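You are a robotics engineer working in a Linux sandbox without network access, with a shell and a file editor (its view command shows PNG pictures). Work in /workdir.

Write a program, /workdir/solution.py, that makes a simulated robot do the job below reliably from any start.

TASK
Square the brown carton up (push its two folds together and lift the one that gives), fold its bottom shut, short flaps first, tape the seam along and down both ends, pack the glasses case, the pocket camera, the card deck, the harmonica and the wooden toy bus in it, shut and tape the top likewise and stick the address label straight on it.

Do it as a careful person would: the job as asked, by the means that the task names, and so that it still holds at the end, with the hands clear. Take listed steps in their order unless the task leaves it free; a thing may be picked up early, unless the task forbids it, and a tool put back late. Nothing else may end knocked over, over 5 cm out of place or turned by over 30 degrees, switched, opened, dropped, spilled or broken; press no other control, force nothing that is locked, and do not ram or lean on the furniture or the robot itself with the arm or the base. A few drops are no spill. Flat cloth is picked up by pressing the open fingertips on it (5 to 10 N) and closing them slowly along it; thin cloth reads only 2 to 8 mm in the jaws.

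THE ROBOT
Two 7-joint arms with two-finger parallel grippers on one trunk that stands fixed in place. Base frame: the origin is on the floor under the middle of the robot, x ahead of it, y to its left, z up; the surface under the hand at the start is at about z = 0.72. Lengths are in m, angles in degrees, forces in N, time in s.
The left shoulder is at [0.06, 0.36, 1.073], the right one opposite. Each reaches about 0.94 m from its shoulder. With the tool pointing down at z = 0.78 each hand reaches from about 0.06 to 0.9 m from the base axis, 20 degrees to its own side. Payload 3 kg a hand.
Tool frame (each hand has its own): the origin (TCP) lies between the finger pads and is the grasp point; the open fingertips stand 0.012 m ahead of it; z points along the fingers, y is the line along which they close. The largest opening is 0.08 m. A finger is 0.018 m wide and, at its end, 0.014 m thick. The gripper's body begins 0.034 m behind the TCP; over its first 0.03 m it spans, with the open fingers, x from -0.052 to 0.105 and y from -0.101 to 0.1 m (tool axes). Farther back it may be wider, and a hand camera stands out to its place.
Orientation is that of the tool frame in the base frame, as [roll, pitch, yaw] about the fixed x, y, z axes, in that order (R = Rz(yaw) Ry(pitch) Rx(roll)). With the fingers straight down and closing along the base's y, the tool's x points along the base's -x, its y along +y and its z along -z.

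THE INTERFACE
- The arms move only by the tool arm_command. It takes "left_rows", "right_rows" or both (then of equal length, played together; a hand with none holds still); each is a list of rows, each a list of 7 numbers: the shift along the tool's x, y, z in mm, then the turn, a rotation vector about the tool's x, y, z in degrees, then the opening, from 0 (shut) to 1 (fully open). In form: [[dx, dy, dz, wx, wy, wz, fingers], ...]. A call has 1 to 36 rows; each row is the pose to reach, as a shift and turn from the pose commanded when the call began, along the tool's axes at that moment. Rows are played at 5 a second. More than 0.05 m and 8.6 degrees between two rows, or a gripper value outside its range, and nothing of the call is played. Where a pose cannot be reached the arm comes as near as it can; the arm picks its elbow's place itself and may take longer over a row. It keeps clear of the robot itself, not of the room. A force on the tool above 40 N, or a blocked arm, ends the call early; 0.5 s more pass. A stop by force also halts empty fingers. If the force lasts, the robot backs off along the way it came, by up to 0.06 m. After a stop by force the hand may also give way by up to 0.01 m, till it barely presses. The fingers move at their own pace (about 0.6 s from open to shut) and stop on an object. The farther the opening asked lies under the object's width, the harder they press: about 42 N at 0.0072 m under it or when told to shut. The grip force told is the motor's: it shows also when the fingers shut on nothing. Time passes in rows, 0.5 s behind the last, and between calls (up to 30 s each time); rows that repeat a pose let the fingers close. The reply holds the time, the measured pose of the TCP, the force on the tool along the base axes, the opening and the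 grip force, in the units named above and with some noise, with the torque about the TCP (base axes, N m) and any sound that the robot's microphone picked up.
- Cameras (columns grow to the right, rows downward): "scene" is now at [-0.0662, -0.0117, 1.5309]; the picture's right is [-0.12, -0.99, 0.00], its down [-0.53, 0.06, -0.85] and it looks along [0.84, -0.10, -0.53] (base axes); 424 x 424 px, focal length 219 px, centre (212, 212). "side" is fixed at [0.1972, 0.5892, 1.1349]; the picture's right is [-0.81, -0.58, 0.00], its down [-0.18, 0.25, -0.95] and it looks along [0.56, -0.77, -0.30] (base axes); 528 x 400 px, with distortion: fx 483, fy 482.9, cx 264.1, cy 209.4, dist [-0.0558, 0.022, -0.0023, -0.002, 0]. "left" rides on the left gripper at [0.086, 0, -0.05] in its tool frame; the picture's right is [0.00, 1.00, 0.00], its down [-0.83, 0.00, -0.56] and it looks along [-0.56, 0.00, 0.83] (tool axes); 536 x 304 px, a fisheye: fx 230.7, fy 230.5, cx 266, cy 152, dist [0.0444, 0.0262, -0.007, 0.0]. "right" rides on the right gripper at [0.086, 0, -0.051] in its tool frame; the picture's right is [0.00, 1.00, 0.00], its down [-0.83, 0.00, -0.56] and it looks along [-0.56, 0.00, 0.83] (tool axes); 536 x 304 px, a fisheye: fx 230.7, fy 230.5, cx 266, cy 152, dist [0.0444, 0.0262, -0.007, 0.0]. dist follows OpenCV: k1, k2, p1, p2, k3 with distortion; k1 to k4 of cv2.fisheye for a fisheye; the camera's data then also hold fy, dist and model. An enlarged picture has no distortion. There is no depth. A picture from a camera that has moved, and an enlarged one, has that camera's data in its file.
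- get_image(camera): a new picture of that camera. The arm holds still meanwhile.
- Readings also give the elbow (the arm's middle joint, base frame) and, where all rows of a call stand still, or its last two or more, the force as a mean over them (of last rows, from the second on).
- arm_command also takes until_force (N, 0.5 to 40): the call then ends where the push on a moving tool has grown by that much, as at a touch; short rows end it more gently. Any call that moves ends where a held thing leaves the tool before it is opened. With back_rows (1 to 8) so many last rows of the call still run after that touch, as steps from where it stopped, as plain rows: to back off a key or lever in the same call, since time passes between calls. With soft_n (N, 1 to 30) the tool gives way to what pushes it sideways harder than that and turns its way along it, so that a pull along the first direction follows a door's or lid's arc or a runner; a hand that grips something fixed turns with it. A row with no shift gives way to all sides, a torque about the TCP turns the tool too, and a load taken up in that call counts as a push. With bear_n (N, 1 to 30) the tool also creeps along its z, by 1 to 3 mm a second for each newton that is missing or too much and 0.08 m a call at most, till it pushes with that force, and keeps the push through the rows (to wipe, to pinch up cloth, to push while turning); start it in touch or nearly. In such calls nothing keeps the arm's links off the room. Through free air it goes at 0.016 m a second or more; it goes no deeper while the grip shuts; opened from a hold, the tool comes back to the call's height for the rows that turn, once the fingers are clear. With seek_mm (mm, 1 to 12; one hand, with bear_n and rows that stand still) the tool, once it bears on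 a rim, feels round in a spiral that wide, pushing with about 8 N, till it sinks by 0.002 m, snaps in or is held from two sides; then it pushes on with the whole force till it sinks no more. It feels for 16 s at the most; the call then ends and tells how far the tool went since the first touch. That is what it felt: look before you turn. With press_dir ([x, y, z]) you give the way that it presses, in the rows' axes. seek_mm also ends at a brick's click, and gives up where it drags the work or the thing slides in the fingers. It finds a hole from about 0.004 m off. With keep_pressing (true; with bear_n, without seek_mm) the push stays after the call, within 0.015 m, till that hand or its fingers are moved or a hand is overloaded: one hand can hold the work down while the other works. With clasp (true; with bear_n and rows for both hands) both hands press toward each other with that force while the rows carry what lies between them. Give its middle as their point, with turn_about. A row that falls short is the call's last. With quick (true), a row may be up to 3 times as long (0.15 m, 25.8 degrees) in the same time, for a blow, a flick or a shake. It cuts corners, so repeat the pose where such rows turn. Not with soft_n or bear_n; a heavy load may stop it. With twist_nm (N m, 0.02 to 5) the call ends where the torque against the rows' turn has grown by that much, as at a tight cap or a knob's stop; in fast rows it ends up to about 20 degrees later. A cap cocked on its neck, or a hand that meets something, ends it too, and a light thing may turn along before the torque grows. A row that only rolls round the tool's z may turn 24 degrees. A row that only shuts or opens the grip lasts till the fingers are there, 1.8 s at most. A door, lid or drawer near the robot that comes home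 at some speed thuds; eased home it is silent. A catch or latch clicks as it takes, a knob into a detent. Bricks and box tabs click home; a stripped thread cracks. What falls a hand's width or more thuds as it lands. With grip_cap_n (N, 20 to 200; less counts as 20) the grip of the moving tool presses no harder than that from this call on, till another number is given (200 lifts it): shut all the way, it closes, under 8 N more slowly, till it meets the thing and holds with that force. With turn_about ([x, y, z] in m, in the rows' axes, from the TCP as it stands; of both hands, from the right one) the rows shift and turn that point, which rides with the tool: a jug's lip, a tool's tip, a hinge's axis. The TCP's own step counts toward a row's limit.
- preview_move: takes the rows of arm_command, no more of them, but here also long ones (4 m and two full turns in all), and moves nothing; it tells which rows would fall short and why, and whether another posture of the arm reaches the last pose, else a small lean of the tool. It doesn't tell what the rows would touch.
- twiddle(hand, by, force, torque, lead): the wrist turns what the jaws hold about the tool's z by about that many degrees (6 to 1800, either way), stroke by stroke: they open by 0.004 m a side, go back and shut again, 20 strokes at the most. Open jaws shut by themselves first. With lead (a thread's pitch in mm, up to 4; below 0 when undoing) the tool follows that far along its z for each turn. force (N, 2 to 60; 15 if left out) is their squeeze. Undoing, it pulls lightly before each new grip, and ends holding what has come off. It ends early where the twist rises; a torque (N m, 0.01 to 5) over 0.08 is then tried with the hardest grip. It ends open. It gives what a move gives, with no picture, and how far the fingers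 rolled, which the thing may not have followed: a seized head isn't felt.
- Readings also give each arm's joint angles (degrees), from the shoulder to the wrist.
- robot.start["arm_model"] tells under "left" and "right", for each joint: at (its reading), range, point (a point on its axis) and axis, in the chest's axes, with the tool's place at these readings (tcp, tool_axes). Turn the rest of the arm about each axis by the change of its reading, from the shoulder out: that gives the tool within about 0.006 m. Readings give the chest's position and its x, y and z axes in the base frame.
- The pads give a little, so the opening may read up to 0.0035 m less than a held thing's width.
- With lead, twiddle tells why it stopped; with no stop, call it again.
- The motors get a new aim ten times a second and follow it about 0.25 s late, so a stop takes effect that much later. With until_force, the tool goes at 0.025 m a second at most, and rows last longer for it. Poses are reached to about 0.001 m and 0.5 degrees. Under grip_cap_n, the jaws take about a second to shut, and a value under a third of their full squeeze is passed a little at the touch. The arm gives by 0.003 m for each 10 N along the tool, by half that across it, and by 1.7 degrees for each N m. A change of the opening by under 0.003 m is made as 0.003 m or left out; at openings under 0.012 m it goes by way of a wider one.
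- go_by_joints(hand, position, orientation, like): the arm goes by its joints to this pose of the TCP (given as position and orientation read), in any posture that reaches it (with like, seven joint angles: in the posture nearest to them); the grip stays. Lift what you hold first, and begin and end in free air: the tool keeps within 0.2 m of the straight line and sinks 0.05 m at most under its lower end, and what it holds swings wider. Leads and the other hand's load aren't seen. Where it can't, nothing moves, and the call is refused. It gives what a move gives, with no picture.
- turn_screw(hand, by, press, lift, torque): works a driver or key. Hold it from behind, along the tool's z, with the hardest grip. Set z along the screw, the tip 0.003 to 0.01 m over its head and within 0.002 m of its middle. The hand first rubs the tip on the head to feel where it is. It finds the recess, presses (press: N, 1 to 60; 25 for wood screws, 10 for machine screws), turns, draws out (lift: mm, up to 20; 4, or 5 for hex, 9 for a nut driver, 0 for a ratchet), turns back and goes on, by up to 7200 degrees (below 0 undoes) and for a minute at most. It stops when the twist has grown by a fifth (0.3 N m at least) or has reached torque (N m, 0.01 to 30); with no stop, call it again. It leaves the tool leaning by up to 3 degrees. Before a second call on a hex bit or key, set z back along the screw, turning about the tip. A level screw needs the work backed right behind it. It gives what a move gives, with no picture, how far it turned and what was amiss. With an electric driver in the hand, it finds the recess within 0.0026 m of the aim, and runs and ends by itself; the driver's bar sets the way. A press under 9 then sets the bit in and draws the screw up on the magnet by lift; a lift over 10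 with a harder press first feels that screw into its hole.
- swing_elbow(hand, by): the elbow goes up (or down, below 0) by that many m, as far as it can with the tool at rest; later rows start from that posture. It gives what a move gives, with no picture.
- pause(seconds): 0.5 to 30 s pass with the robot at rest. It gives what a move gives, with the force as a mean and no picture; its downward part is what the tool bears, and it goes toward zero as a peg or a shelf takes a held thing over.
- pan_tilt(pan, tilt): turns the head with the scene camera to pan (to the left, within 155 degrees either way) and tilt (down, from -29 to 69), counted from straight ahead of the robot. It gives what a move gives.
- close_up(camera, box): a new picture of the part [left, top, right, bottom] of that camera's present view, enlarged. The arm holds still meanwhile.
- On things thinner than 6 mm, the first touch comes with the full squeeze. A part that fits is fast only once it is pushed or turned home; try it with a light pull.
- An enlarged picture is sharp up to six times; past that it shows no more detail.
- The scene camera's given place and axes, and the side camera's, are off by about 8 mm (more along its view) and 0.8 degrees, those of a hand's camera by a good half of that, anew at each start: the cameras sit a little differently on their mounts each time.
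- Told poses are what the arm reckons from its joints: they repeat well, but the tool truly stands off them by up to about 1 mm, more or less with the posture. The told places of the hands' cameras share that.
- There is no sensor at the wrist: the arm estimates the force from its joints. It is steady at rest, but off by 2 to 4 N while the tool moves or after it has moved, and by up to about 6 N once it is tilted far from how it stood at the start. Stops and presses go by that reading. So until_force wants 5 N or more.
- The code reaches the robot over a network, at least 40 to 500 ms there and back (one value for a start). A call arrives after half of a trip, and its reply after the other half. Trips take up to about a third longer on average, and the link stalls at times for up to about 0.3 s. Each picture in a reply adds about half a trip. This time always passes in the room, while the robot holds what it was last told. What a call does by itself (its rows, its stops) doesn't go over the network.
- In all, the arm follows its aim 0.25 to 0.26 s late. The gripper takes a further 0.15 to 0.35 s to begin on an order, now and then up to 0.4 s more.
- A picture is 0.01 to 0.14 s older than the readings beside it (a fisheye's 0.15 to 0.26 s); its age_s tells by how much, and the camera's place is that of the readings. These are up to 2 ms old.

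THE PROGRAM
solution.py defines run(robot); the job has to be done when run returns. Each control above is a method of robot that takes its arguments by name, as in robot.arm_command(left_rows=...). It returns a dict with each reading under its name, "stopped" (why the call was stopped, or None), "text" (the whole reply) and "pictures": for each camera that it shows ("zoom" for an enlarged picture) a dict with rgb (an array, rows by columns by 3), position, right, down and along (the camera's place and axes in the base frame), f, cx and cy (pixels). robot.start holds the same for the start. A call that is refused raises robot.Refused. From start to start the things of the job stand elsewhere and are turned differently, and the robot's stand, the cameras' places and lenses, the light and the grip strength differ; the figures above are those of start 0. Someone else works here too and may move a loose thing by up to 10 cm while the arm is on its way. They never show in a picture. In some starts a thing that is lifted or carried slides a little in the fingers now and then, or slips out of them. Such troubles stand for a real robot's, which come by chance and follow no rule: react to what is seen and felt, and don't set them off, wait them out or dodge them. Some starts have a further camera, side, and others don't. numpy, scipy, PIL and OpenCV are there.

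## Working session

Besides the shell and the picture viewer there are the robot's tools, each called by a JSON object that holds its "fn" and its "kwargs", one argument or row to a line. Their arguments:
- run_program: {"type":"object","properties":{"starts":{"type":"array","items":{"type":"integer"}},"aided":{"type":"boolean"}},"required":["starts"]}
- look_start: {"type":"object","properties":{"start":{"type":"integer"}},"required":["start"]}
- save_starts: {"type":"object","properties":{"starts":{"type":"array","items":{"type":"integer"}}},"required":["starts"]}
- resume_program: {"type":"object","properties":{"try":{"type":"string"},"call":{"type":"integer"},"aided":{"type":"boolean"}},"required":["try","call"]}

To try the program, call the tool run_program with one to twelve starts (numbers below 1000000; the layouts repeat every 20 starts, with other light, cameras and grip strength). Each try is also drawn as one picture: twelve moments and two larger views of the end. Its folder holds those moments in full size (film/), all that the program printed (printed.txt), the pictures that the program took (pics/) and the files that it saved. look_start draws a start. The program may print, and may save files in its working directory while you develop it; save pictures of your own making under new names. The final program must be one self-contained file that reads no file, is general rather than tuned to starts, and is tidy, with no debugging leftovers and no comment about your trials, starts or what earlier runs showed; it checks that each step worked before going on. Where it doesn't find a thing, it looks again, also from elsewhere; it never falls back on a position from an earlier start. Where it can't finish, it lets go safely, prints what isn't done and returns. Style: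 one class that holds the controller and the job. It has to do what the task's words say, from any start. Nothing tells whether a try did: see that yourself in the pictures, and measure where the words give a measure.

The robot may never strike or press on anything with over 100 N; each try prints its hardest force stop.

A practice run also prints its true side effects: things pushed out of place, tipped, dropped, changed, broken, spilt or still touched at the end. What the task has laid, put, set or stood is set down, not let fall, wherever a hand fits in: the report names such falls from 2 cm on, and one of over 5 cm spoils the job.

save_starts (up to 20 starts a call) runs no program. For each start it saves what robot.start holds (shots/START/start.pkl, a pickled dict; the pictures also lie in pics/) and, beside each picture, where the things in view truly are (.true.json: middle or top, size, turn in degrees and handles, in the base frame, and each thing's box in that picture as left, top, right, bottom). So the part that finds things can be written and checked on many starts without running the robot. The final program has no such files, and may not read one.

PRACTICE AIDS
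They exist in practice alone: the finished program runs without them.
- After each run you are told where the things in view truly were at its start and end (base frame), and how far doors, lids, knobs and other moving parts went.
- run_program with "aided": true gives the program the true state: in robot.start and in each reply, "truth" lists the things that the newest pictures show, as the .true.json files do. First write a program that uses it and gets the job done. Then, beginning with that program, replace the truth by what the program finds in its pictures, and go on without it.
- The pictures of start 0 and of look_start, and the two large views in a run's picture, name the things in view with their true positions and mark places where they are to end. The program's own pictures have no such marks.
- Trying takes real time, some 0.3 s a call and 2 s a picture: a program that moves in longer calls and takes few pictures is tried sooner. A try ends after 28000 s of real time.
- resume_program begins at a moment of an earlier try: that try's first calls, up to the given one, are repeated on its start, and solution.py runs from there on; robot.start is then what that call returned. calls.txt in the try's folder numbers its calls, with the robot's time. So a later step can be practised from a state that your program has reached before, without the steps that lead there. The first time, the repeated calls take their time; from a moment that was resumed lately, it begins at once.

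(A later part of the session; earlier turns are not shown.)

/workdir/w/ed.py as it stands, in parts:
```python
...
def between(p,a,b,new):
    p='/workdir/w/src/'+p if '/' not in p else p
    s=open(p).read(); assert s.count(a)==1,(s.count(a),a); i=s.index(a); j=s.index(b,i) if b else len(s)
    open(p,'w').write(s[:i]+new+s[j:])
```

```bash
cd /workdir; grep -n "=====" runs/071_start3/log.txt; tail -50 runs/071_start3/log.txt | cut -c1-260
```

```text
1:===== 0 find the work calls 0
32:===== 1 square the carton up calls 22
58:===== 2 stand it bottom up calls 44
76:===== 3 fold the short bottom flaps calls 60
89:===== 4 turn it for taping calls 71
104:===== 5 fold the long bottom flaps calls 84
120:===== 6 tape the bottom calls 98
160:===== 7 set it upright calls 132
185:===== 8 spread its long flaps calls 154
196:===== 9 turn it for packing calls 163
211:===== 10 pack the pocket camera calls 176
271:===== 11 pack the glasses case calls 225
   true carton upright [  0.695   -0.206   94.6148  87.4805 -36.3     -0.     -36.5     -1.5   ]
291 attempt t=688 |l p[0.5389 0.4387 1.0186] F[-1. -3.  1.] g0.0799 q-34,-7,24,135,4,51,-42 ## hardest press of base, trunk or arm so far: 40 N
292 pick t=695 |r p[0.5893 0.0853 0.9887] F[-0.  1. -1.] g0.0799 q70,29,-37,100,36,49,118 ## hardest press of base, trunk or arm so far: 40 N
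293 approach:wait t=696 |l p[0.5388 0.4385 1.0186] F[ 0. -1.  1.] g0.0799 |r p[0.5893 0.0854 0.9887] F[-0.  1. -1.] g0.0799 ## hardest press of base, trunk or arm so far: 40 N
294 get_image right
   true glasses case [ 0.703 -0.243  3.   ]
295 back_off t=698 |l p[0.5388 0.4385 1.0186] F[ 0. -1.  1.] g0.0799 q-34,-7,24,135,4,51,-42 ## hardest press of base, trunk or arm so far: 40 N
296 back_off t=700 |l p[0.5386 0.4386 1.0583] F[-1. -0.  0.] g0.0799 q-34,-10,23,132,5,57,-43 ## hardest press of base, trunk or arm so far: 40 N
297 back_off t=701 |l p[0.5387 0.4386 1.0582] F[-1. -0.  0.] g0.0799 q-34,-10,23,132,5,57,-43 ## hardest press of base, trunk or arm so far: 40 N
298 back_off t=703 |r p[0.5892 0.0865 0.9875] F[ 0.  1. -1.] g0.0799 q70,29,-36,99,36,49,118 ## hardest press of base, trunk or arm so far: 40 N
299 back_off t=705 |r p[0.5864 0.0762 1.0262] F[ 0.  0. -0.] g0.0799 q76,26,-44,99,36,53,118 ## hardest press of base, trunk or arm so far: 40 N
300 back_off t=706 |r p[0.5864 0.0763 1.0261] F[ 0.  0. -0.] g0.0799 q76,26,-44,99,36,53,118 ## hardest press of base, trunk or arm so far: 40 N
301 see_carton t=713 |l p[ 0.6738 -0.0366  1.0121] F[ 0. -0.  0.] g0.0799 q6,43,39,73,-27,72,-44 |r p[ 0.6755 -0.3749  1.0122] F[-0. -1. -1.] g0.0799 q31,18,-36,107,12,58,-99 ## hardest press of base, trunk or arm so far: 40 N
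302 settle:wait t=715 |l p[ 0.6737 -0.0365  1.012 ] F[ 0. -0.  1.] g0.0799 |r p[ 0.6755 -0.3749  1.0122] F[-0. -1. -1.] g0.0799 ## hardest press of base, trunk or arm so far: 40 N
303 get_image left
304 get_image right
305 close_up scene
   true carton upright [  0.695   -0.2065  94.6148  90.     -36.3     -0.     -36.5     -1.5   ]
306 attempt t=719 |r p[ 0.5406 -0.6381  1.1003] F[-1. -1. -1.] g0.0799 q20,0,-51,113,0,66,-60 ## hardest press of base, trunk or arm so far: 40 N
307 back_off t=721 |l p[ 0.6736 -0.0373  1.012 ] F[0. 0. 1.] g0.0799 q6,43,39,73,-27,73,-44 ## hardest press of base, trunk or arm so far: 40 N
308 back_off t=722 |l p[ 0.6732 -0.0373  1.0513] F[ 0. -0.  0.] g0.0799 q7,41,40,69,-25,77,-45 ## hardest press of base, trunk or arm so far: 40 N
309 back_off t=724 |l p[ 0.6733 -0.0373  1.0513] F[ 0. -0.  0.] g0.0799 q7,41,40,69,-25,77,-45 ## hardest press of base, trunk or arm so far: 40 N
310 back_off t=726 |r p[ 0.5405 -0.6396  1.1   ] F[-0. -1. -1.] g0.0799 q20,0,-51,113,0,66,-60 ## hardest press of base, trunk or arm so far: 40 N
311 back_off t=728 |r p[ 0.54   -0.6392  1.1396] F[ 0. -1. -2.] g0.0799 q20,-1,-50,109,-1,71,-59 ## hardest press of base, trunk or arm so far: 40 N
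312 back_off t=729 |r p[ 0.54   -0.6393  1.1396] F[ 0. -1. -1.] g0.0799 q20,-1,-50,109,-1,71,-59 ## hardest press of base, trunk or arm so far: 40 N
313 see_carton t=732 |l p[ 0.6729 -0.0383  1.0117] F[-0. -0.  0.] g0.0799 q6,42,39,73,-26,72,-44 |r p[ 0.6755 -0.376   1.0124] F[-0. -0.  0.] g0.0799 q32,18,-36,107,12,58,-99 ## hardest press of base, trunk or arm so far: 40 N
314 settle:wait t=733 |l p[ 0.6732 -0.0381  1.0115] F[ 0. -1.  1.] g0.0799 |r p[ 0.6751 -0.3758  1.0122] F[ 0.  0. -2.] g0.0799 ## hardest press of base, trunk or arm so far: 40 N
315 get_image left
316 get_image right
317 close_up scene
   true carton upright [  0.695   -0.2065  94.6148  90.     -36.3     -0.     -36.5     -1.5   ]
318 attempt t=737 |r p[ 0.5406 -0.6402  1.1004] F[-0.  0. -2.] g0.0799 q21,0,-51,113,0,65,-60 ## hardest press of base, trunk or arm so far: 40 N
319 back_off t=738 |l p[ 0.6732 -0.0379  1.0115] F[0. 0. 1.] g0.0799 q6,42,39,73,-26,72,-44 ## hardest press of base, trunk or arm so far: 40 N
320 back_off t=740 |l p[ 0.6736 -0.0376  1.0521] F[1. 0. 2.] g0.0799 q6,42,41,69,-26,78,-44 ## hardest press of base, trunk or arm so far: 40 N
321 back_off t=742 |l p[ 0.6736 -0.0376  1.052 ] F[1. 0. 2.] g0.0799 q6,42,41,69,-26,78,-44 ## hardest press of base, trunk or arm so far: 40 N
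322 back_off t=743 |r p[ 0.5407 -0.6401  1.1004] F[-0.  0. -1.] g0.0799 q21,0,-51,113,0,65,-60 ## hardest press of base, trunk or arm so far: 40 N
323 back_off t=744 |r p[ 0.5405 -0.6395  1.1401] F[ 0. -1. -2.] g0.0799 q21,-1,-50,109,-1,71,-59 ## hardest press of base, trunk or arm so far: 40 N
324 back_off t=746 |r p[ 0.5405 -0.6396  1.14  ] F[ 0. -1. -1.] g0.0799 q21,-1,-51,109,-1,71,-59 ## hardest press of base, trunk or arm so far: 40 N
325 see_carton t=749 |l p[ 0.6733 -0.038   1.0122] F[-1. -0.  1.] g0.0799 q5,43,40,73,-27,73,-44 |r p[ 0.6748 -0.3758  1.0118] F[ 0. -0. -1.] g0.0799 q32,18,-37,107,12,58,-99 ## hardest press of base, trunk or arm so far: 40 N
326 settle:wait t=750 |l p[ 0.6736 -0.0378  1.0117] F[-0.  0.  1.] g0.0799 |r p[ 0.6748 -0.3757  1.0117] F[-0. -0. -1.] g0.0799 ## hardest press of base, trunk or arm so far: 40 N
327 get_image left
328 get_image right
329 close_up scene
   true carton upright [  0.695   -0.2065  94.6148  90.     -36.3     -0.     -36.5     -1.5   ]
330 back_off t=753 |l p[ 0.6735 -0.0379  1.0117] F[-0.  0.  1.] g0.0799 q5,43,40,73,-27,73,-44 ## hardest press of base, trunk or arm so far: 40 N
331 back_off t=754 |l p[ 0.6735 -0.0374  1.052 ] F[-1. -0.  1.] g0.0799 q6,41,40,69,-26,77,-45 ## hardest press of base, trunk or arm so far: 40 N
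332 back_off t=756 |l p[ 0.6735 -0.0374  1.0519] F[-1. -0.  1.] g0.0799 q6,41,40,69,-26,77,-45 ## hardest press of base, trunk or arm so far: 40 N
333 back_off t=757 |r p[ 0.6749 -0.3755  1.0117] F[ 0. -0. -2.] g0.0799 q32,18,-37,107,12,58,-99 ## hardest press of base, trunk or arm so far: 40 N
334 back_off t=759 |r p[ 0.6747 -0.3763  1.0527] F[ 0.  0. -1.] g0.0799 q32,15,-37,104,10,63,-98 ## hardest press of base, trunk or arm so far: 40 N
335 back_off t=760 |r p[ 0.6747 -0.3763  1.0525] F[ 0.  0. -1.] g0.0799 q32,15,-37,104,10,63,-98 ## hardest press of base, trunk or arm so far: 40 N
```

```bash
cd /workdir; sed -n 196,290p runs/071_start3/log.txt | sed 's/## hardest press of base, trunk or arm so far: [0-9]* N//' | cut -c1-300
```

```text
===== 9 turn it for packing calls 163
164 swing t=418 |l p[0.5412 0.2791 1.0994] F[-0. -2.  0.] g0.0796 q-12,-12,20,127,4,64,-24 |r p[ 0.5833 -0.1182  0.9721] F[-2. -0. -2.] g0.0364 q21,11,4,119,-1,49,-51
165 swing t=423 |r p[ 0.5823 -0.1168  0.8928] F[-0. -1. -1.] g0.0364 q24,19,0,121,0,39,-52
166 swing t=430 |r p[ 0.5824 -0.1169  0.8928] F[-0. -0. -1.] g0.0032 q24,19,0,121,0,39,-52
167 swing t=431 |r p[ 0.5831 -0.1172  0.9048] F[-0. -0. -1.] g0.0032 q24,17,0,121,0,40,-52
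168 swing t=435 |r p[ 0.6839 -0.1077  0.9048] F[-1. -0. -3.] g0.0032 q31,32,-10,98,7,49,17
169 swing t=437 |r p[ 0.6838 -0.1078  0.8932] F[-0.  0. -0.] g0.0032 q31,33,-10,98,7,48,17
170 swing t=440 |r p[ 0.6838 -0.1081  0.8928] F[-1. -1.  0.] g0.0403 q31,33,-10,98,7,48,17
171 swing t=441 |r p[ 0.6843 -0.1077  0.9518] F[-0. -0. -1.] g0.0403 q31,28,-10,96,6,54,18
172 see_carton t=444 |l p[ 0.6656 -0.0521  1.0122] F[-1. -0.  2.] g0.0796 q12,41,32,72,-21,72,-45 |r p[ 0.6643 -0.3903  1.0129] F[-0. -1. -2.] g0.0799 q3,13,-6,110,1,56,-94
173 settle:wait t=446 |l p[ 0.6657 -0.0509  1.0124] F[-0. -0.  2.] g0.0796 |r p[ 0.6643 -0.3901  1.0129] F[-0. -1. -2.] g0.0799
174 get_image left
175 get_image right
176 close_up scene
   true carton upright [  0.6905  -0.2205 -87.6889  90.     -36.5      0.2    -36.4     -0.    ]
===== 10 pack the pocket camera calls 176
177 attempt t=450 |r p[ 0.5408 -0.6397  1.1   ] F[ 0. -1. -1.] g0.0799 q-9,0,-21,113,0,65,-60
178 pick t=456 |l p[0.7968 0.1662 0.9885] F[0. 0. 1.] g0.0796 q8,43,4,68,12,66,94
179 approach:wait t=457 |l p[0.7967 0.1661 0.9883] F[0. 0. 1.] g0.0796 |r p[ 0.5404 -0.6399  1.1   ] F[-0. -1. -2.] g0.0799
180 get_image left
   true pocket camera [ 0.796  0.161 88.   ]
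181 approach t=460 |l p[0.7969 0.1803 0.8559] F[ 0. -0.  0.] g0.0796 q6,51,6,73,12,53,91
182 approach:wait t=461 |l p[0.7971 0.1804 0.8556] F[ 0. -0.  0.] g0.0796 |r p[ 0.5404 -0.6399  1.1   ] F[ 0. -2. -3.] g0.0799
183 get_image left
   true pocket camera [ 0.796  0.161 88.   ]
   true pocket camera [ 0.796  0.161 88.   ]
184 pick t=463 |l p[0.7964 0.1659 0.8026] F[ 1.  1. -0.] g0.0796 q8,57,6,70,12,50,91
185 pick t=466 |l p[0.7967 0.1661 0.748 ] F[-1.  0.  1.] g0.0796 q8,64,6,66,13,47,90
186 pick t=469 |l p[0.7965 0.1662 0.7479] F[-1.  1.  1.] g0.0547 q8,64,6,66,13,47,90
187 pick t=471 |l p[0.7964 0.1658 0.808 ] F[-0.  1. -1.] g0.0547 q8,57,5,70,13,50,91
188 bring_over t=473 |l p[0.5902 0.0952 0.8085] F[-0. -0. -2.] g0.0547 q13,30,11,121,19,23,95
189 bring_over t=476 |l p[0.5903 0.0949 0.7566] F[ 0. -0. -0.] g0.0547 q13,38,12,118,20,18,93
190 bring_over t=477 |l p[0.5907 0.0948 0.7489] F[ 0.  1. -1.] g0.0547 q13,39,12,118,20,18,93
191 bring_over t=479 |l p[0.5906 0.0949 0.7488] F[0. 0. 0.] g0.0799 q13,39,12,118,20,18,93
192 bring_over t=481 |l p[0.5905 0.0949 0.8291] F[0. 0. 0.] g0.0799 q14,28,10,121,19,25,96
193 attempt t=485 |l p[0.5402 0.4404 1.0201] F[ 0. -1.  1.] g0.0799 q-11,-6,2,134,0,52,-40
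194 pick t=490 |r p[0.5904 0.0908 0.9883] F[ 1. -0. -1.] g0.0799 q37,25,0,98,15,47,118
195 approach:wait t=491 |l p[0.5402 0.4402 1.0199] F[-1. -1.  1.] g0.0799 |r p[0.5905 0.0906 0.9884] F[ 0. -0. -1.] g0.0799
196 get_image right
   true pocket camera [ 0.59  0.09 90.  ]
197 approach t=493 |r p[0.5904 0.076  0.8556] F[ 1.  1. -0.] g0.0799 q35,36,2,102,18,33,112
198 approach:wait t=495 |l p[0.5402 0.44   1.0199] F[ 0. -2.  1.] g0.0799 |r p[0.5902 0.076  0.8557] F[ 1.  2. -0.] g0.0799
199 get_image right
   true pocket camera [ 0.59  0.09 90.  ]
   true pocket camera [ 0.59  0.09 90.  ]
200 pick t=496 |r p[0.5904 0.0904 0.8023] F[ 0. -0. -0.] g0.0799 q40,43,0,98,24,30,109
201 pick t=499 |r p[0.5907 0.0901 0.7475] F[-0.  0. -0.] g0.0799 q39,50,0,95,25,26,107
202 pick t=503 |r p[0.5906 0.09   0.7475] F[-2. -1.  2.] g0.0547 q39,50,0,95,25,26,107
203 pick t=505 |r p[0.5899 0.0894 0.8077] F[ 0.  1. -2.] g0.0547 q40,42,-1,98,24,31,109
204 lay_in t=506 |r p[0.5891 0.09   0.837 ] F[ 1.  1. -3.] g0.0547 q40,39,-1,99,23,33,110
205 see_held:wait t=507 |l p[0.5402 0.4401 1.0199] F[-0. -1.  1.] g0.0799 |r p[0.5895 0.0901 0.8375] F[ 1.  1. -2.] g0.0547
206 get_image right
   truth pocket camera [0.59, 0.09, 0.833] yaw -90.0 tilt 0 [0.819, 0.847]
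207 lay_in t=513 |r p[ 0.6907 -0.2201  0.9361] F[ 1. -2. -1.] g0.0547 q13,33,-1,88,3,72,8
208 lay_in t=518 |r p[ 0.691  -0.2206  0.8167] F[ 0. -1. -1.] g0.0547 q13,43,-1,89,3,61,7
209 lay_in t=520 |r p[ 0.69   -0.1867  0.7798] F[ 1. -0. -0.] g0.0547 q0,49,10,89,20,56,-10
210 lay_in t=522 |r p[ 0.69   -0.187   0.7675] F[1. 1. 1.] g0.0547 q0,50,10,88,20,56,-11
211 lay_in t=524 |r p[ 0.6899 -0.187   0.7675] F[1. 1. 2.] g0.0677 q0,50,10,88,20,56,-11
212 lay_in t=525 |r p[ 0.6898 -0.187   0.7969] F[ 2. -0.  1.] g0.0677 q0,47,11,90,20,58,-10
213 lay_in t=530 |r p[ 0.6914 -0.2359  0.7968] F[-0. -2.  0.] g0.0000 q17,47,-5,87,-4,62,14
214 lay_in t=532 |r p[ 0.692  -0.2353  0.7678] F[ 0. -2. -0.] g0.0000 q17,50,-5,86,-4,60,14
215 lay_in t=535 |r p[ 0.6909 -0.2186  0.7676] F[ 1.  0. -0.] g0.0799 q12,49,0,88,2,57,7
216 lay_in t=536 |r p[ 0.6914 -0.2205  0.8212] F[ 0. -0. -2.] g0.0641 q11,43,0,90,2,61,7
217 lay_in t=538 |r p[ 0.6909 -0.2201  0.8966] F[ 1. -2. -2.] g0.0641 q11,36,0,89,2,68,8
218 see_inside:wait t=539 |l p[0.54   0.4398 1.0201] F[ 0. -0.  1.] g0.0799 |r p[ 0.6909 -0.2199  0.8967] F[ 1. -1. -1.] g0.0641
219 get_image right
   truth brown carton [0.609, -0.22, 0.781] yaw 92.0 tilt 90 [0.731, 0.832]
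   truth pocket camera [0.687, -0.137, 0.75] yaw 0.0 tilt 0 [0.736, 0.764]
220 lay_in t=541 |r p[ 0.6911 -0.2202  0.9864] F[ 0. -1. -2.] g0.0799 q11,30,0,85,2,79,8
221 see_carton t=544 |l p[ 0.6719 -0.0496  1.0129] F[ 1. -0.  2.] g0.0799 q17,40,24,71,-16,72,-48 |r p[ 0.6706 -0.3896  1.0129] F[-0.  0. -0.] g0.0799 q-8,14,6,109,-1,56,-92
222 settle:wait t=546 |l p[ 0.6712 -0.051   1.0125] F[1. 0. 0.] g0.0799 |r p[ 0.6709 -0.3905  1.0126] F[-0. -1. -1.] g0.0799
223 get_image left
224 get_image right
225 close_up scene
   true carton upright [  0.6905  -0.22    92.3008  90.     -36.4     -0.     -36.5      0.2   ]
===== 11 pack the glasses case calls 225
226 attempt t=550 |r p[ 0.5403 -0.6397  1.0998] F[-0. -0. -1.] g0.0799 q-21,0,-8,114,0,65,-60
227 pick t=557 |l p[0.8877 0.0944 0.9887] F[1. 0. 1.] g0.0799 q9,53,9,61,39,36,93
228 approach:wait t=558 |l p[0.888  0.0955 0.9888] F[1. 0. 0.] g0.0799 |r p[ 0.5405 -0.6394  1.0997] F[-0. -1. -2.] g0.0799
229 get_image left
   true glasses case [ 0.893  0.082 88.   ]
230 approach t=560 |l p[0.866  0.1284 0.8513] F[1. 1. 1.] g0.0799 q3,60,16,69,46,26,76
231 approach:wait t=562 |l p[0.8662 0.1282 0.8511] F[1. 1. 1.] g0.0799 |r p[ 0.5404 -0.6395  1.0997] F[-0. -1. -2.] g0.0799
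232 get_image left
   true glasses case [ 0.893  0.082 88.   ]
   true glasses case [ 0.893  0.082 88.   ]
233 pick t=564 |l p[0.8884 0.0961 0.8132] F[ 1. -0. -0.] g0.0799 q8,73,13,51,42,29,83
234 pick t=567 |l p[0.8879 0.0968 0.7602] F[0. 2. 1.] g0.0799 q9,82,13,40,41,30,83 ## stopped in row 6 (left hand): the force on the tool changed by as much as was asked; the commanded pose now lies on the row's line, as far along as the tool got
235 back_off t=570 |l p[0.888  0.0959 0.7607] F[1. 2. 1.] g0.0799 q9,82,13,40,41,30,83
236 back_off t=571 |l p[0.8718 0.1195 0.7879] F[0. 0. 0.] g0.0799 q4,70,16,59,45,25,75
237 back_off t=574 |l p[0.8708 0.1191 0.9732] F[ 0. -0. -0.] g0.0799 q5,49,12,70,43,33,87
238 back_off t=576 |r p[ 0.5404 -0.6397  1.0999] F[-0.  0.  0.] g0.0799 q-21,0,-8,114,0,65,-60
239 back_off t=578 |r p[ 0.5403 -0.6396  1.14  ] F[-1. -2.  0.] g0.0799 q-21,-1,-8,109,0,71,-60
240 back_off t=579 |r p[ 0.5403 -0.6397  1.1398] F[-1. -2.  0.] g0.0799 q-21,-1,-8,109,0,71,-60
241 see_carton t=586 |l p[ 0.6696 -0.0514  1.012 ] F[ 0. -1.  1.] g0.0799 q17,39,24,72,-16,70,-48 |r p[ 0.6692 -0.3882  1.0132] F[-1. -0. -1.] g0.0799 q-7,13,5,109,-1,57,-91
```

View /workdir/runs/071_start3/film.png

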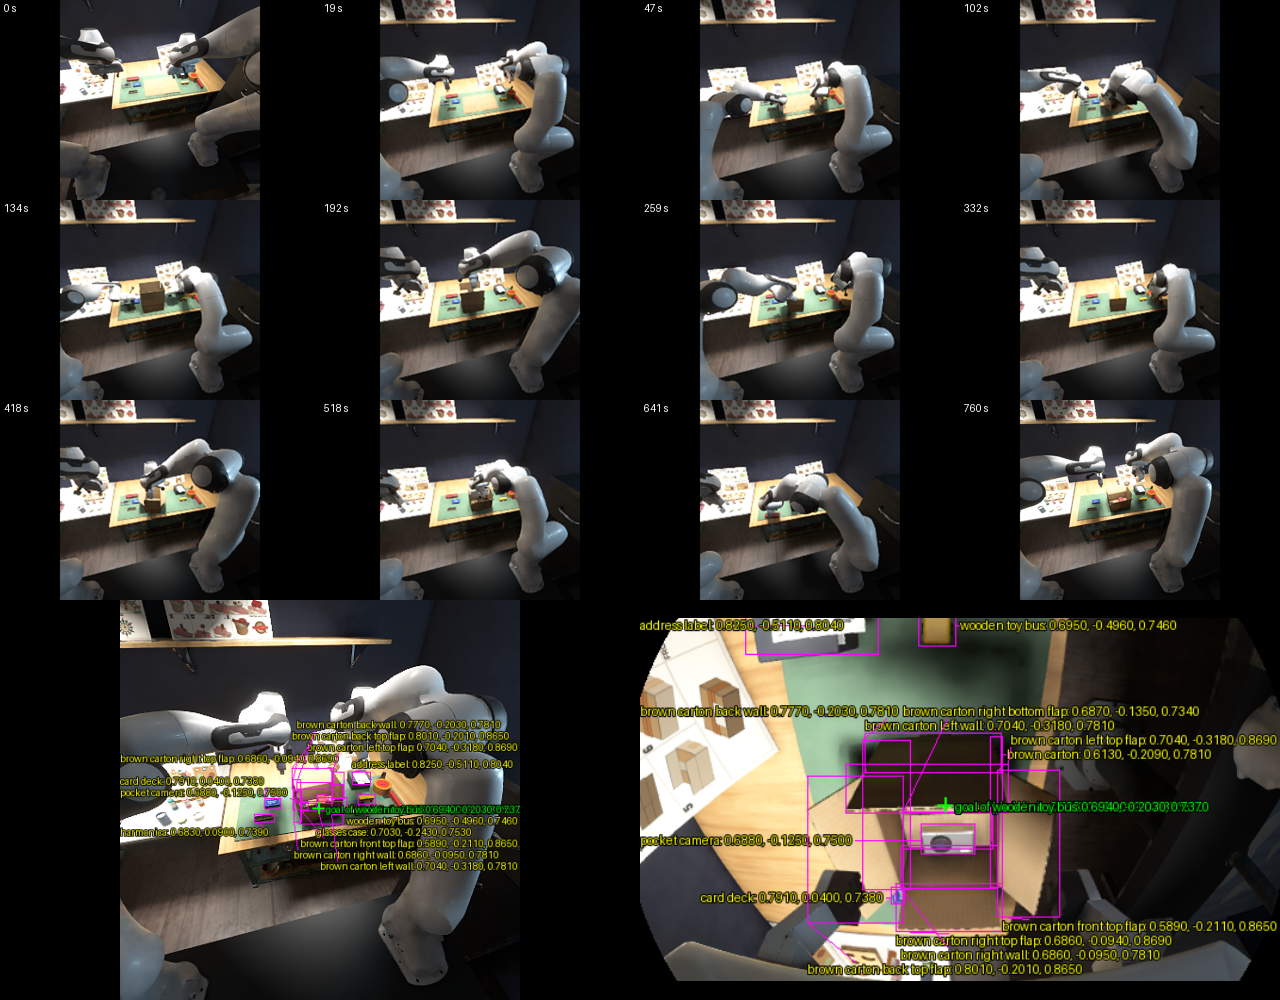

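```bash
cd /workdir; f() { sed 's/## hardest press of base, trunk or arm so far: [0-9]* N//' | cut -c1-330; }; grep -n "^24[2-9] \|^2[5-8][0-9] " runs/071_start3/log.txt | cut -d: -f2- | grep -v "wait\|get_image\|close_up" | f
```

```text
246 attempt t=591 |r p[ 0.5399 -0.6398  1.0999] F[-0.  0. -1.] g0.0799 q-20,0,-9,113,0,66,-60
247 pick t=598 |l p[0.8864 0.0935 0.9894] F[0. 0. 0.] g0.0799 q9,53,9,62,40,35,92
250 approach t=602 |l p[0.8642 0.1272 0.8517] F[0. 1. 1.] g0.0799 q3,60,17,69,47,25,74
253 pick t=605 |l p[0.8864 0.0935 0.8136] F[ 1. -0.  0.] g0.0799 q8,72,13,52,43,28,81
254 pick t=608 |l p[0.8871 0.0948 0.7615] F[-3.  1.  5.] g0.0799 q10,82,13,42,42,29,82
255 pick t=611 |l p[0.8882 0.0946 0.7633] F[-1.  2.  8.] g0.0630 q10,82,13,41,41,30,82
256 pick t=613 |l p[0.8863 0.0943 0.8188] F[ 0.  1. -1.] g0.0580 q8,71,13,53,43,28,82
257 bring_over t=616 |l p[0.5894 0.1028 0.8183] F[ 0.  0. -1.] g0.0580 q-22,40,46,124,68,14,30
258 bring_over t=618 |l p[0.5904 0.1031 0.767 ] F[0. 2. 4.] g0.0572 q-21,49,45,119,70,11,23
259 bring_over t=620 |l p[0.5905 0.1031 0.7667] F[-3.  3. 24.] g0.0572 q-21,49,45,119,69,11,23
260 bring_over t=622 |l p[0.5904 0.1031 0.7666] F[1. 1. 0.] g0.0799 q-22,49,45,119,69,11,23
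261 bring_over t=624 |l p[0.5896 0.1029 0.8377] F[1. 1. 0.] g0.0799 q-23,36,46,125,68,16,32
262 attempt t=629 |l p[0.5392 0.4389 1.0191] F[ 0. -1.  0.] g0.0799 q-36,-7,26,135,4,52,-42
263 pick t=634 |r p[0.5873 0.0894 0.9906] F[ 0. -0. -1.] g0.0799 q36,24,1,98,15,47,118
266 approach t=638 |r p[0.5829 0.0739 0.8586] F[ 0. -0. -2.] g0.0799 q47,34,-8,105,28,31,118
269 pick t=641 |r p[0.5863 0.087  0.8054] F[-0.  0.  0.] g0.0799 q52,43,-13,100,37,29,113
270 pick t=644 |r p[0.5867 0.0869 0.7505] F[ 0.  1. -1.] g0.0799 q49,49,-10,97,39,25,111
271 pick t=648 |r p[0.5866 0.0869 0.7506] F[ 0.  1. -1.] g0.0540 q49,49,-10,97,39,25,111
272 pick t=650 |r p[0.5863 0.0872 0.8112] F[-0. -0. -3.] g0.0540 q52,42,-13,100,36,29,114
273 lay_in t=651 |r p[0.5864 0.0866 0.8407] F[ 0.  0. -1.] g0.0540 q54,39,-16,101,36,32,114
276 lay_in t=658 |r p[ 0.6887 -0.2176  0.9377] F[ 1. -0. -1.] g0.0540 q33,36,-27,88,18,74,0
277 lay_in t=663 |r p[ 0.6892 -0.2185  0.8178] F[ 0. -0. -2.] g0.0540 q32,46,-24,89,22,63,-3
278 lay_in t=666 |r p[ 0.6919 -0.2508  0.7841] F[-1. -2. -2.] g0.0540 q40,56,-33,84,8,65,11
279 lay_in t=667 |r p[ 0.696  -0.2479  0.781 ] F[-1. -4. -3.] g0.0540 q41,57,-34,84,9,64,11 ## the right forearm leant on something, up to 40 N / hardest press of base, trunk or arm so far: 40 N / stopped in row 3 (right hand): the arm was blocked (forearm on something outside); the commanded pose is now the measured one
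280 back_off t=669 |l p[0.5389 0.4388 1.0182] F[-0. -1.  1.] g0.0799 q-36,-7,26,135,4,51,-42 ## the right forearm leant on something, up to 6 N / hardest press of base, trunk or arm so far: 40 N
281 back_off t=670 |l p[0.5385 0.4389 1.0583] F[-0.  0.  2.] g0.0799 q-35,-11,25,131,5,58,-43 ## the right forearm leant on something, up to 6 N / hardest press of base, trunk or arm so far: 40 N
282 back_off t=672 |l p[0.5385 0.4389 1.0583] F[-0.  0.  2.] g0.0799 q-35,-11,25,131,5,58,-43 ## the right forearm leant on something, up to 7 N / hardest press of base, trunk or arm so far: 40 N
283 back_off t=673 |r p[ 0.696  -0.2479  0.781 ] F[-1. -2. -0.] g0.0641 q41,57,-34,84,9,64,11 ## the right forearm leant on something, up to 6 N / hardest press of base, trunk or arm so far: 40 N
284 back_off t=675 |r p[ 0.7044 -0.2315  0.8165] F[-1. -2. -1.] g0.0641 q41,55,-34,81,8,69,11 
285 back_off t=678 |r p[ 0.7042 -0.2312  0.9722] F[-1. -2. -0.] g0.0641 q44,43,-39,78,4,83,9 
286 see_carton t=682 |l p[ 0.6688 -0.0523  1.0112] F[ 0. -1.  1.] g0.0799 q8,43,39,71,-27,73,-42 |r p[ 0.6712 -0.3902  1.012 ] F[-1.  0. -1.] g0.0799 q20,15,-25,108,7,57,-98 
```

```bash
cd /workdir; grep -n "=====\|##\|truth\|true carton" runs/071_start8/log.txt | sed 's/## hardest press of base, trunk or arm so far: [0-9]* N$//' | grep "=====\|##\|truth\|true carton" | cut -c1-330
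```

```text
1:===== 0 find the work calls 0
32:===== 1 square the carton up calls 22
38:   true carton lying [ 0.705 -0.19   0.     2.     0.     0.     0.     0.   ]
57:   true carton lying [ 0.7055 -0.199  -2.     92.2     0.      0.      0.      0.    ]
58:===== 2 stand it bottom up calls 44
75:   true carton inverted [ 0.68   -0.13   90.5116 89.4884  0.2     0.      0.     -0.    ]
76:===== 3 fold the short bottom flaps calls 60
88:   true carton inverted [ 0.6795 -0.13   89.7442 89.5528  0.2    88.      0.     88.    ]
89:===== 4 turn it for taping calls 71
103:   true carton inverted [  0.7055  -0.1695 161.1587  87.7536   0.2     87.9      0.      87.9   ]
104:===== 5 fold the long bottom flaps calls 84
119:   true carton inverted [  0.7005  -0.1775 -14.7827  92.3684  90.3     90.      90.2     90.    ]
120:===== 6 tape the bottom calls 98
137:   truth tape gun [0.886, -0.225, 1.084] yaw -102.0 tilt 89 [0.93, 1.238]
140:114 roll_gun t=274 |r p[ 0.7107 -0.1784  1.1183] F[ 6. -1. 10.] g0.0221 T[-0.16  0.1   0.38] q8,13,-5,109,84,62,52 ## heard: rip, rip, rip
143:117 roll_gun t=288 |r p[ 0.422  -0.1023  1.0059] F[-3.  2.  1.] g0.0224 T[-0.39  1.01  0.09] q17,-17,8,165,142,57,-47 ## heard: rip, rip, rip, rip
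144:118 roll_gun t=288 |r p[ 0.4267 -0.1036  1.0041] F[-3.  3.  1.] g0.0230 T[-0.39  1.07  0.  ] q17,-16,8,165,141,57,-47 ## heard: rip
147:121 roll_gun t=295 |r p[ 0.497  -0.1217  1.1777] F[ 1.  1. -1.] g0.0230 T[-0.2   0.31 -0.17] q20,-27,0,147,98,41,26 ## heard: snap
160:===== 7 set it upright calls 132
166:   true carton inverted [  0.7005  -0.176  -14.4703  92.1312  90.3     90.      90.3     90.    ]
184:   true carton upright [  0.691   -0.1395 -11.6115  88.1703   1.1      0.       1.1     -0.    ]
185:===== 8 spread its long flaps calls 154
195:   true carton upright [  0.691   -0.1395 -11.6115  88.1703 -35.8      0.     -36.1     -0.    ]
196:===== 9 turn it for packing calls 163
210:   true carton upright [  0.687   -0.2185 -87.9454  90.     -35.7      0.1    -36.      -0.    ]
211:===== 10 pack the pocket camera calls 176
248:   truth pocket camera [0.578, 0.089, 0.833] yaw -90.0 tilt 0 [0.819, 0.847]
249:207 lay_in t=482 |r p[0.606  0.0111 0.9864] F[2. 1. 1.] g0.0000 q37,23,-6,100,17,55,87 ## heard: thud / stopped in row 8 (right hand): the held thing left the tool; the commanded pose is now the measured one
261:   true carton upright [  0.687   -0.2185  92.0546  90.     -36.      -0.     -35.7      0.1   ]
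279:   truth pocket camera [0.598, 0.039, 0.832] yaw -74.0 tilt 0 [0.818, 0.846]
293:   truth brown carton [0.605, -0.217, 0.781] yaw 92.0 tilt 90 [0.731, 0.832]
294:   truth pocket camera [0.685, -0.134, 0.75] yaw 180.0 tilt 0 [0.736, 0.764]
301:   true carton upright [  0.687   -0.217   92.0454  90.     -35.9     -0.     -35.6      0.1   ]
302:===== 11 pack the glasses case calls 251
339:   truth glasses case [0.58, 0.087, 0.837] yaw -96.0 tilt 0 [0.82, 0.854]
343:285 lay_in t=639 |r p[ 0.6907 -0.2469  0.7757] F[-0. -1. -0.] g0.0541 q32,54,-21,84,-1,65,18 ## the right forearm leant on something, up to 25 N
344:286 lay_in t=640 |r p[ 0.6908 -0.2473  0.7758] F[0. 0. 0.] g0.0669 q32,54,-21,83,-2,65,18 ## the right forearm leant on something, up to 27 N
345:287 lay_in t=642 |r p[ 0.6886 -0.2503  0.8011] F[-0.  2. -1.] g0.0669 q32,51,-22,85,-2,67,17 ## the right forearm leant on something, up to 23 N
353:   truth brown carton [0.606, -0.217, 0.781] yaw 92.0 tilt 90 [0.731, 0.832]
354:   truth pocket camera [0.686, -0.135, 0.75] yaw 180.0 tilt 0 [0.736, 0.764]
355:   truth glasses case [0.696, -0.295, 0.753] yaw 0.0 tilt 0 [0.736, 0.77]
362:   true carton upright [  0.6875  -0.2175  91.7979  90.     -35.9     -0.     -35.6     -0.7   ]
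363:===== 12 pack the card deck calls 300
381:   truth card deck [0.772, 0.074, 0.829] yaw -89.0 tilt 1 [0.819, 0.839]
382:315 lay_in t=690 |r p[ 0.7301 -0.0692  0.9862] F[ 1. -1.  2.] g0.0000 q33,39,-17,75,20,68,57 ## heard: thud / stopped in row 12 (right hand): the held thing left the tool; the commanded pose is now the measured one
394:   true carton upright [  0.6875  -0.2175  91.7979  90.     -35.9     -0.     -35.6     -0.7   ]
411:   true carton upright [  0.6875  -0.2175  91.7979  90.     -35.9     -0.     -35.6     -0.7   ]
448:   truth card deck [0.582, 0.085, 0.828] yaw -90.0 tilt 0 [0.819, 0.838]
458:   truth brown carton [0.606, -0.217, 0.781] yaw 92.0 tilt 90 [0.731, 0.832]
459:   truth pocket camera [0.686, -0.135, 0.75] yaw 180.0 tilt 0 [0.736, 0.764]
460:   truth glasses case [0.695, -0.3, 0.753] yaw 0.0 tilt 0 [0.736, 0.77]
461:   truth card deck [0.688, -0.218, 0.742] yaw 2.0 tilt 0 [0.733, 0.752]
468:   true carton upright [  0.6875  -0.2175  91.7979  90.     -35.9     -0.     -35.6     -0.7   ]
469:===== 13 pack the toy bus calls 386
487:   truth toy bus [0.701, -0.465, 0.833] yaw -89.0 tilt 15 [0.811, 0.854]
497:   truth brown carton [0.606, -0.217, 0.781] yaw 92.0 tilt 90 [0.731, 0.832]
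498:   truth pocket camera [0.686, -0.135, 0.75] yaw 180.0 tilt 0 [0.736, 0.764]
499:   truth glasses case [0.695, -0.3, 0.753] yaw 0.0 tilt 0 [0.736, 0.77]
500:   truth card deck [0.688, -0.218, 0.742] yaw 2.0 tilt 0 [0.733, 0.752]
501:   truth toy bus [0.689, -0.218, 0.769] yaw 3.0 tilt 0 [0.752, 0.786]
508:   true carton upright [  0.6875  -0.2175  91.7979  90.     -35.9     -0.     -35.6     -0.7   ]
509:===== 14 pack the harmonica calls 415
527:   truth harmonica [0.66, 0.12, 0.829] yaw -90.0 tilt 0 [0.819, 0.839]
537:   truth brown carton [0.606, -0.217, 0.781] yaw 92.0 tilt 90 [0.731, 0.832]
538:   truth pocket camera [0.686, -0.135, 0.75] yaw 180.0 tilt 0 [0.736, 0.764]
539:   truth glasses case [0.695, -0.3, 0.753] yaw 0.0 tilt 0 [0.736, 0.77]
540:   truth card deck [0.688, -0.218, 0.742] yaw 2.0 tilt 0 [0.733, 0.752]
541:   truth toy bus [0.689, -0.218, 0.769] yaw 3.0 tilt 0 [0.752, 0.786]
542:   truth harmonica [0.689, -0.217, 0.796] yaw 2.0 tilt 0 [0.786, 0.806]
549:   true carton upright [  0.6875  -0.2175  91.7979  90.     -35.9     -0.     -35.6     -0.7   ]
550:===== 15 fold the short top flaps calls 444
562:   true carton upright [  0.688   -0.2175  91.5412  90.     -35.9     81.7    -35.6     82.6   ]
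563:===== 16 turn it for taping calls 455
566:458 swing t=986 |r p[ 0.6058 -0.2196  0.8972] F[-3. -0.  1.] g0.0035 q13,16,0,124,0,38,102 ## stopped in row 11 (right hand): the held thing left the tool; the commanded pose is now the measured one
578:   true carton upright [  0.688   -0.2175  91.5412  90.     -12.2     81.6    -35.6     82.5   ]
592:   true carton upright [  0.7075  -0.1685 159.0544  87.6555 -11.5     81.6    -35.5     82.5   ]
593:===== 17 fold the long top flaps calls 482
596:485 press_long_flaps t=1045 |l p[ 0.6905 -0.0847  0.9024] F[-0.  4.  7.] g0.0000 q12,44,29,96,43,7,100 |r p[ 0.6618 -0.2235  0.9015] F[ 5. -7.  6.] g0.0070 q-28,32,34,111,41,49,-121 ## stopped in row 22 (right hand): the force on the tool passed its limit at 44 N (the readings are from after the stop); the commanded pose is 
608:   true carton upright [  0.715   -0.165  -15.5241  89.9626   4.3     82.6      4.4     81.7   ]
611:499 press_long_flaps t=1076 |l p[ 0.6875 -0.0827  0.907 ] F[5. 6. 6.] g0.0000 q15,43,26,97,48,3,101 |r p[ 0.6751 -0.2283  0.9045] F[-2. -7.  7.] g0.0083 q-25,34,30,105,37,55,-122 ## stopped in row 12 (right hand): the force on the tool passed its limit at 49 N (the readings are from after the stop); the commanded pose is now
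623:   true carton upright [ 0.717  -0.161  -8.9993 89.8814  4.3    82.6     4.4    81.7   ]
626:513 press_long_flaps t=1107 |l p[ 0.6824 -0.0833  0.9077] F[2. 8. 9.] g0.0000 q21,42,22,97,58,-1,100 |r p[ 0.6842 -0.229   0.9039] F[-0. -6.  6.] g0.0000 q-22,38,27,99,33,62,-123 ## stopped in row 12 (right hand): the force on the tool passed its limit at 42 N (the readings are from after the stop); the commanded pose is now
641:   true carton upright [ 0.7185 -0.156  -2.5676 90.1235  4.3    82.6     4.4    81.7   ]
```

```bash
cd /workdir
cat w/ed.py; python - <<'E'
import sys; sys.path.insert(0,'/workdir/w')
from ed import *
between('/workdir/w/src/a_head.py','GOODS = {','\n# The tape gun','''GOODS = {
    "card deck": dict(size=(0.087, 0.056, 0.02), colour="blue", grasp=0.019, lean=8, tip=25, laid=0.031),
    "pocket camera": dict(size=(0.092, 0.053, 0.02), colour="grey", grasp=0.019, lean=8, tip=-24, laid=0.035),
    "glasses case": dict(size=(0.143, 0.053, 0.034), colour="red", grasp=0.02, lean=12, tip=0, laid=0.02),
    "toy bus": dict(size=(0.088, 0.031, 0.034), colour="yellow", grasp=0.029, lean=20, tip=0, laid=0.063),
    "harmonica": dict(size=(0.099, 0.025, 0.017), colour="grey", grasp=0.018, lean=8, tip=0, laid=0.086),
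}
''')
E
sed -n 26,42p w/src/a_head.py; cat w/fake.py | head -60
```

```text
def edit(p,*pairs):
    p='/workdir/w/src/'+p if '/' not in p else p
    s=open(p).read()
    for a,b in pairs:
        assert s.count(a)==1,(s.count(a),a)
        s=s.replace(a,b)
    open(p,'w').write(s)
def between(p,a,b,new):
    p='/workdir/w/src/'+p if '/' not in p else p
    s=open(p).read(); assert s.count(a)==1,(s.count(a),a); i=s.index(a); j=s.index(b,i) if b else len(s)
    open(p,'w').write(s[:i]+new+s[j:])
FOLD_PLACE, TAPE_PLACE = (0.68, -0.13, 90.0), (0.703, -0.169, -19.0)
FLIP_PLACE, PACK_PLACE = (0.69, -0.14, -12.0), (0.684, -0.22, 90.0)

# The goods in packing order: size, colour, the grasp's height and greatest sideways lean, then how each
# is laid in the carton: the hand's lean (it is pushed to that end afterwards) and the grasp's height.
GOODS = {
    "card deck": dict(size=(0.087, 0.056, 0.02), colour="blue", grasp=0.019, lean=8, tip=25, laid=0.031),
    "pocket camera": dict(size=(0.092, 0.053, 0.02), colour="grey", grasp=0.019, lean=8, tip=-24, laid=0.035),
    "glasses case": dict(size=(0.143, 0.053, 0.034), colour="red", grasp=0.02, lean=12, tip=0, laid=0.02),
    "toy bus": dict(size=(0.088, 0.031, 0.034), colour="yellow", grasp=0.029, lean=20, tip=0, laid=0.063),
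    "harmonica": dict(size=(0.099, 0.025, 0.017), colour="grey", grasp=0.018, lean=8, tip=0, laid=0.086),
}

# The tape gun on its side, from the point where it is gripped: x along the handle. Then the label.
GUN_GRIP_HEIGHT, GUN_ROLLER = 0.0275, np.array([0.19, -0.034, 0.0015])
LABEL_LENGTH, LABEL_WIDTH, LABEL_HEIGHT, LABEL_PINCH = 0.114, 0.076, 0.075, 0.022
# kinematic dry run of the job with perfect beliefs
import sys; sys.path.insert(0,'/workdir/w')
import kin
exec(open('/workdir/w/lib.py').read())
import traceback,json
class Fake:
    class Refused(Exception): pass
    def __init__(s,n):
        st=pickle.load(open(f'/workdir/shots/{n}/start.pkl','rb')); s.start=st; s.t=0
        s.q={h:np.array(st[h+'_joint angles']) for h in HANDS}; s.g={h:1. for h in HANDS}
        s.P={h:(np.array(st[h+'_position']),Rotation.from_euler('xyz',st[h+'_orientation'],degrees=True).as_matrix()) for h in HANDS}
    def reply(s):
        r=dict(text='',stopped=None)
        for h in HANDS:
            r[h+'_position']=s.P[h][0]; r[h+'_orientation']=Rotation.from_matrix(s.P[h][1]).as_euler('xyz',degrees=True); r[h+'_finger_gap']=max(s.g[h]*.08,s.job.width); r[h+'_contact_force']=[0,10*SIDE[h],0]; r[h+'_elbow']=[0,0,1.4]
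        return r
    def pause(s,seconds): s.t+=seconds; return s.reply()
    def pan_tilt(s,**k): return s.reply()
    def arm_command(s,left_rows=None,right_rows=None,**k):
        who=[f for f in traceback.extract_stack()[:-1] if f.name not in ('play','move','move_hand','move_together','shift','wait','set_fingers','<lambda>')][-1]
        rows=dict(left=left_rows,right=right_rows); P0=dict(s.P); n=len(left_rows or right_rows); s.t+=n*.2+.7; bad={}; hh=1; ob=1
        for i in range(n):
            for h in HANDS:
                if rows[h]:
                    r=np.array(rows[h][i]); p=P0[h][0]+P0[h][1]@r[:3]/1000; R=P0[h][1]@about(r[3:6],1); assert 0<=r[6]<=1
                    assert np.linalg.norm(p-s.P[h][0])<.05 and np.degrees(Rotation.from_matrix(R.T@s.P[h][1]).magnitude())<8.6
                    s.P[h]=(p,R); s.g[h]=r[6]; s.q[h],ep,er=kin.ARM[h].ik(p,R,s.q[h],centre=.1,it=20)
                    st=stretch(h,p,R)[0]; y=split_turn(h,R)[3]+30*SIDE[h]
                    if ep>.002 or er>1 or st>.706 or abs(y)>160 or abs(s.q[h][5])<8: bad[h]='%s err %.0fmm %.0fdeg stretch %.3f yaw %.0f q %s'%(np.round(p,3),ep*1e3,er,st,y,np.round(s.q[h]))
                    if s.job.places and who.name not in('pick','peel_label','take_gun','put_gun_back','bring_over','lay_in'):
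                        ob=min(ob,clearance(edge_points(placed(hand_solids(s.g[h]),p,R)),[x for n_,pl in s.job.places.items() for x in obstacle(n_,pl,.729) if n_!='tape gun' or who.name not in('draw_tape','roll_gun')]))
            if np.linalg.norm(s.P['left'][0]-s.P['right'][0])<.4:
                hh=min(hh,clearance(edge_points(placed(hand_solids(s.g['left']),*s.P['left'])),placed(hand_solids(s.g['right']),*s.P['right'])))
        if bad or hh<.025 or ob<.008: print('  ',who.name,who.lineno,bad or '','hands %.3f'%hh if hh<.025 else '','obst %.3f'%ob if ob<.008 else '')
        return s.reply()
class Dry(CartonJob):
    width=0
    def look(s,*a): return dict(green=np.zeros((2,2)))
    def survey(s):
        global find_board
        T={}
        for c in CAMERAS: T.update(things(json.load(open(f"/workdir/shots/{s.n}/pics/000_{c}.true.json"))))
        s.T=T; b=T['green work board']; find_board=lambda *a:np.array([*b['centre'][:2],0,.38,.94]); super().survey()
    def study(s,v):
        exec(open('/workdir/w/dev.py').read().split('class Dev')[0].replace("open('log.txt', 'w')",'sys.stdout'),globals())
        s.floor=.729; T1={}
        for c in CAMERAS: T1.update(things(json.load(open(f"/workdir/shots/1/pics/000_{c}.true.json"))))
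        b=s.T['green work board']; M=rz(wrap(b['yaw'],0,90)); f=lambda x,y,a:np.r_[(np.array(b['centre'])+M@[x-.735,y+.21,0])[:2],a+wrap(b['yaw'],0,90)]
        s.places={'glasses case':f(.87,.12,90),'pocket camera':f(.77,.195,90),'card deck':f(.77,.074,90),'harmonica':f(.66,.12,90),'toy bus':f(.695,-.465,90),'tape gun':f(.68,-.622,0),'label':f(.825,-.475,0)}
        s.carton=np.r_[f(.705,-.19,0),2,0,0,0,0]
    def judge_carton(s,v): pass
    def touch_floor(s): pass
    def find(s,*a): return True
    def take_gun(s): s.width=.022; r=super().take_gun(); s.width=0; return r
    def pick(s,h,n):
        s.width=GOODS[n]['size'][1]; r=super().pick(h,n); s.width=0; print('   pick',h,n,np.round(r[0],3),np.round(split_turn(h,r[1])),'stretch %.3f'%stretch(h,*r[:2])[0]); return r
    def see_held_carton(s):
        s.reading['left_contact_force']=[0,0,20]; super().see_held_carton()
    def steps(s):
        return [(n,lambda n=n,f=f:(print('==',n,int(s.robot.t)) if V else 0,f())) for n,f in super().steps()]
```

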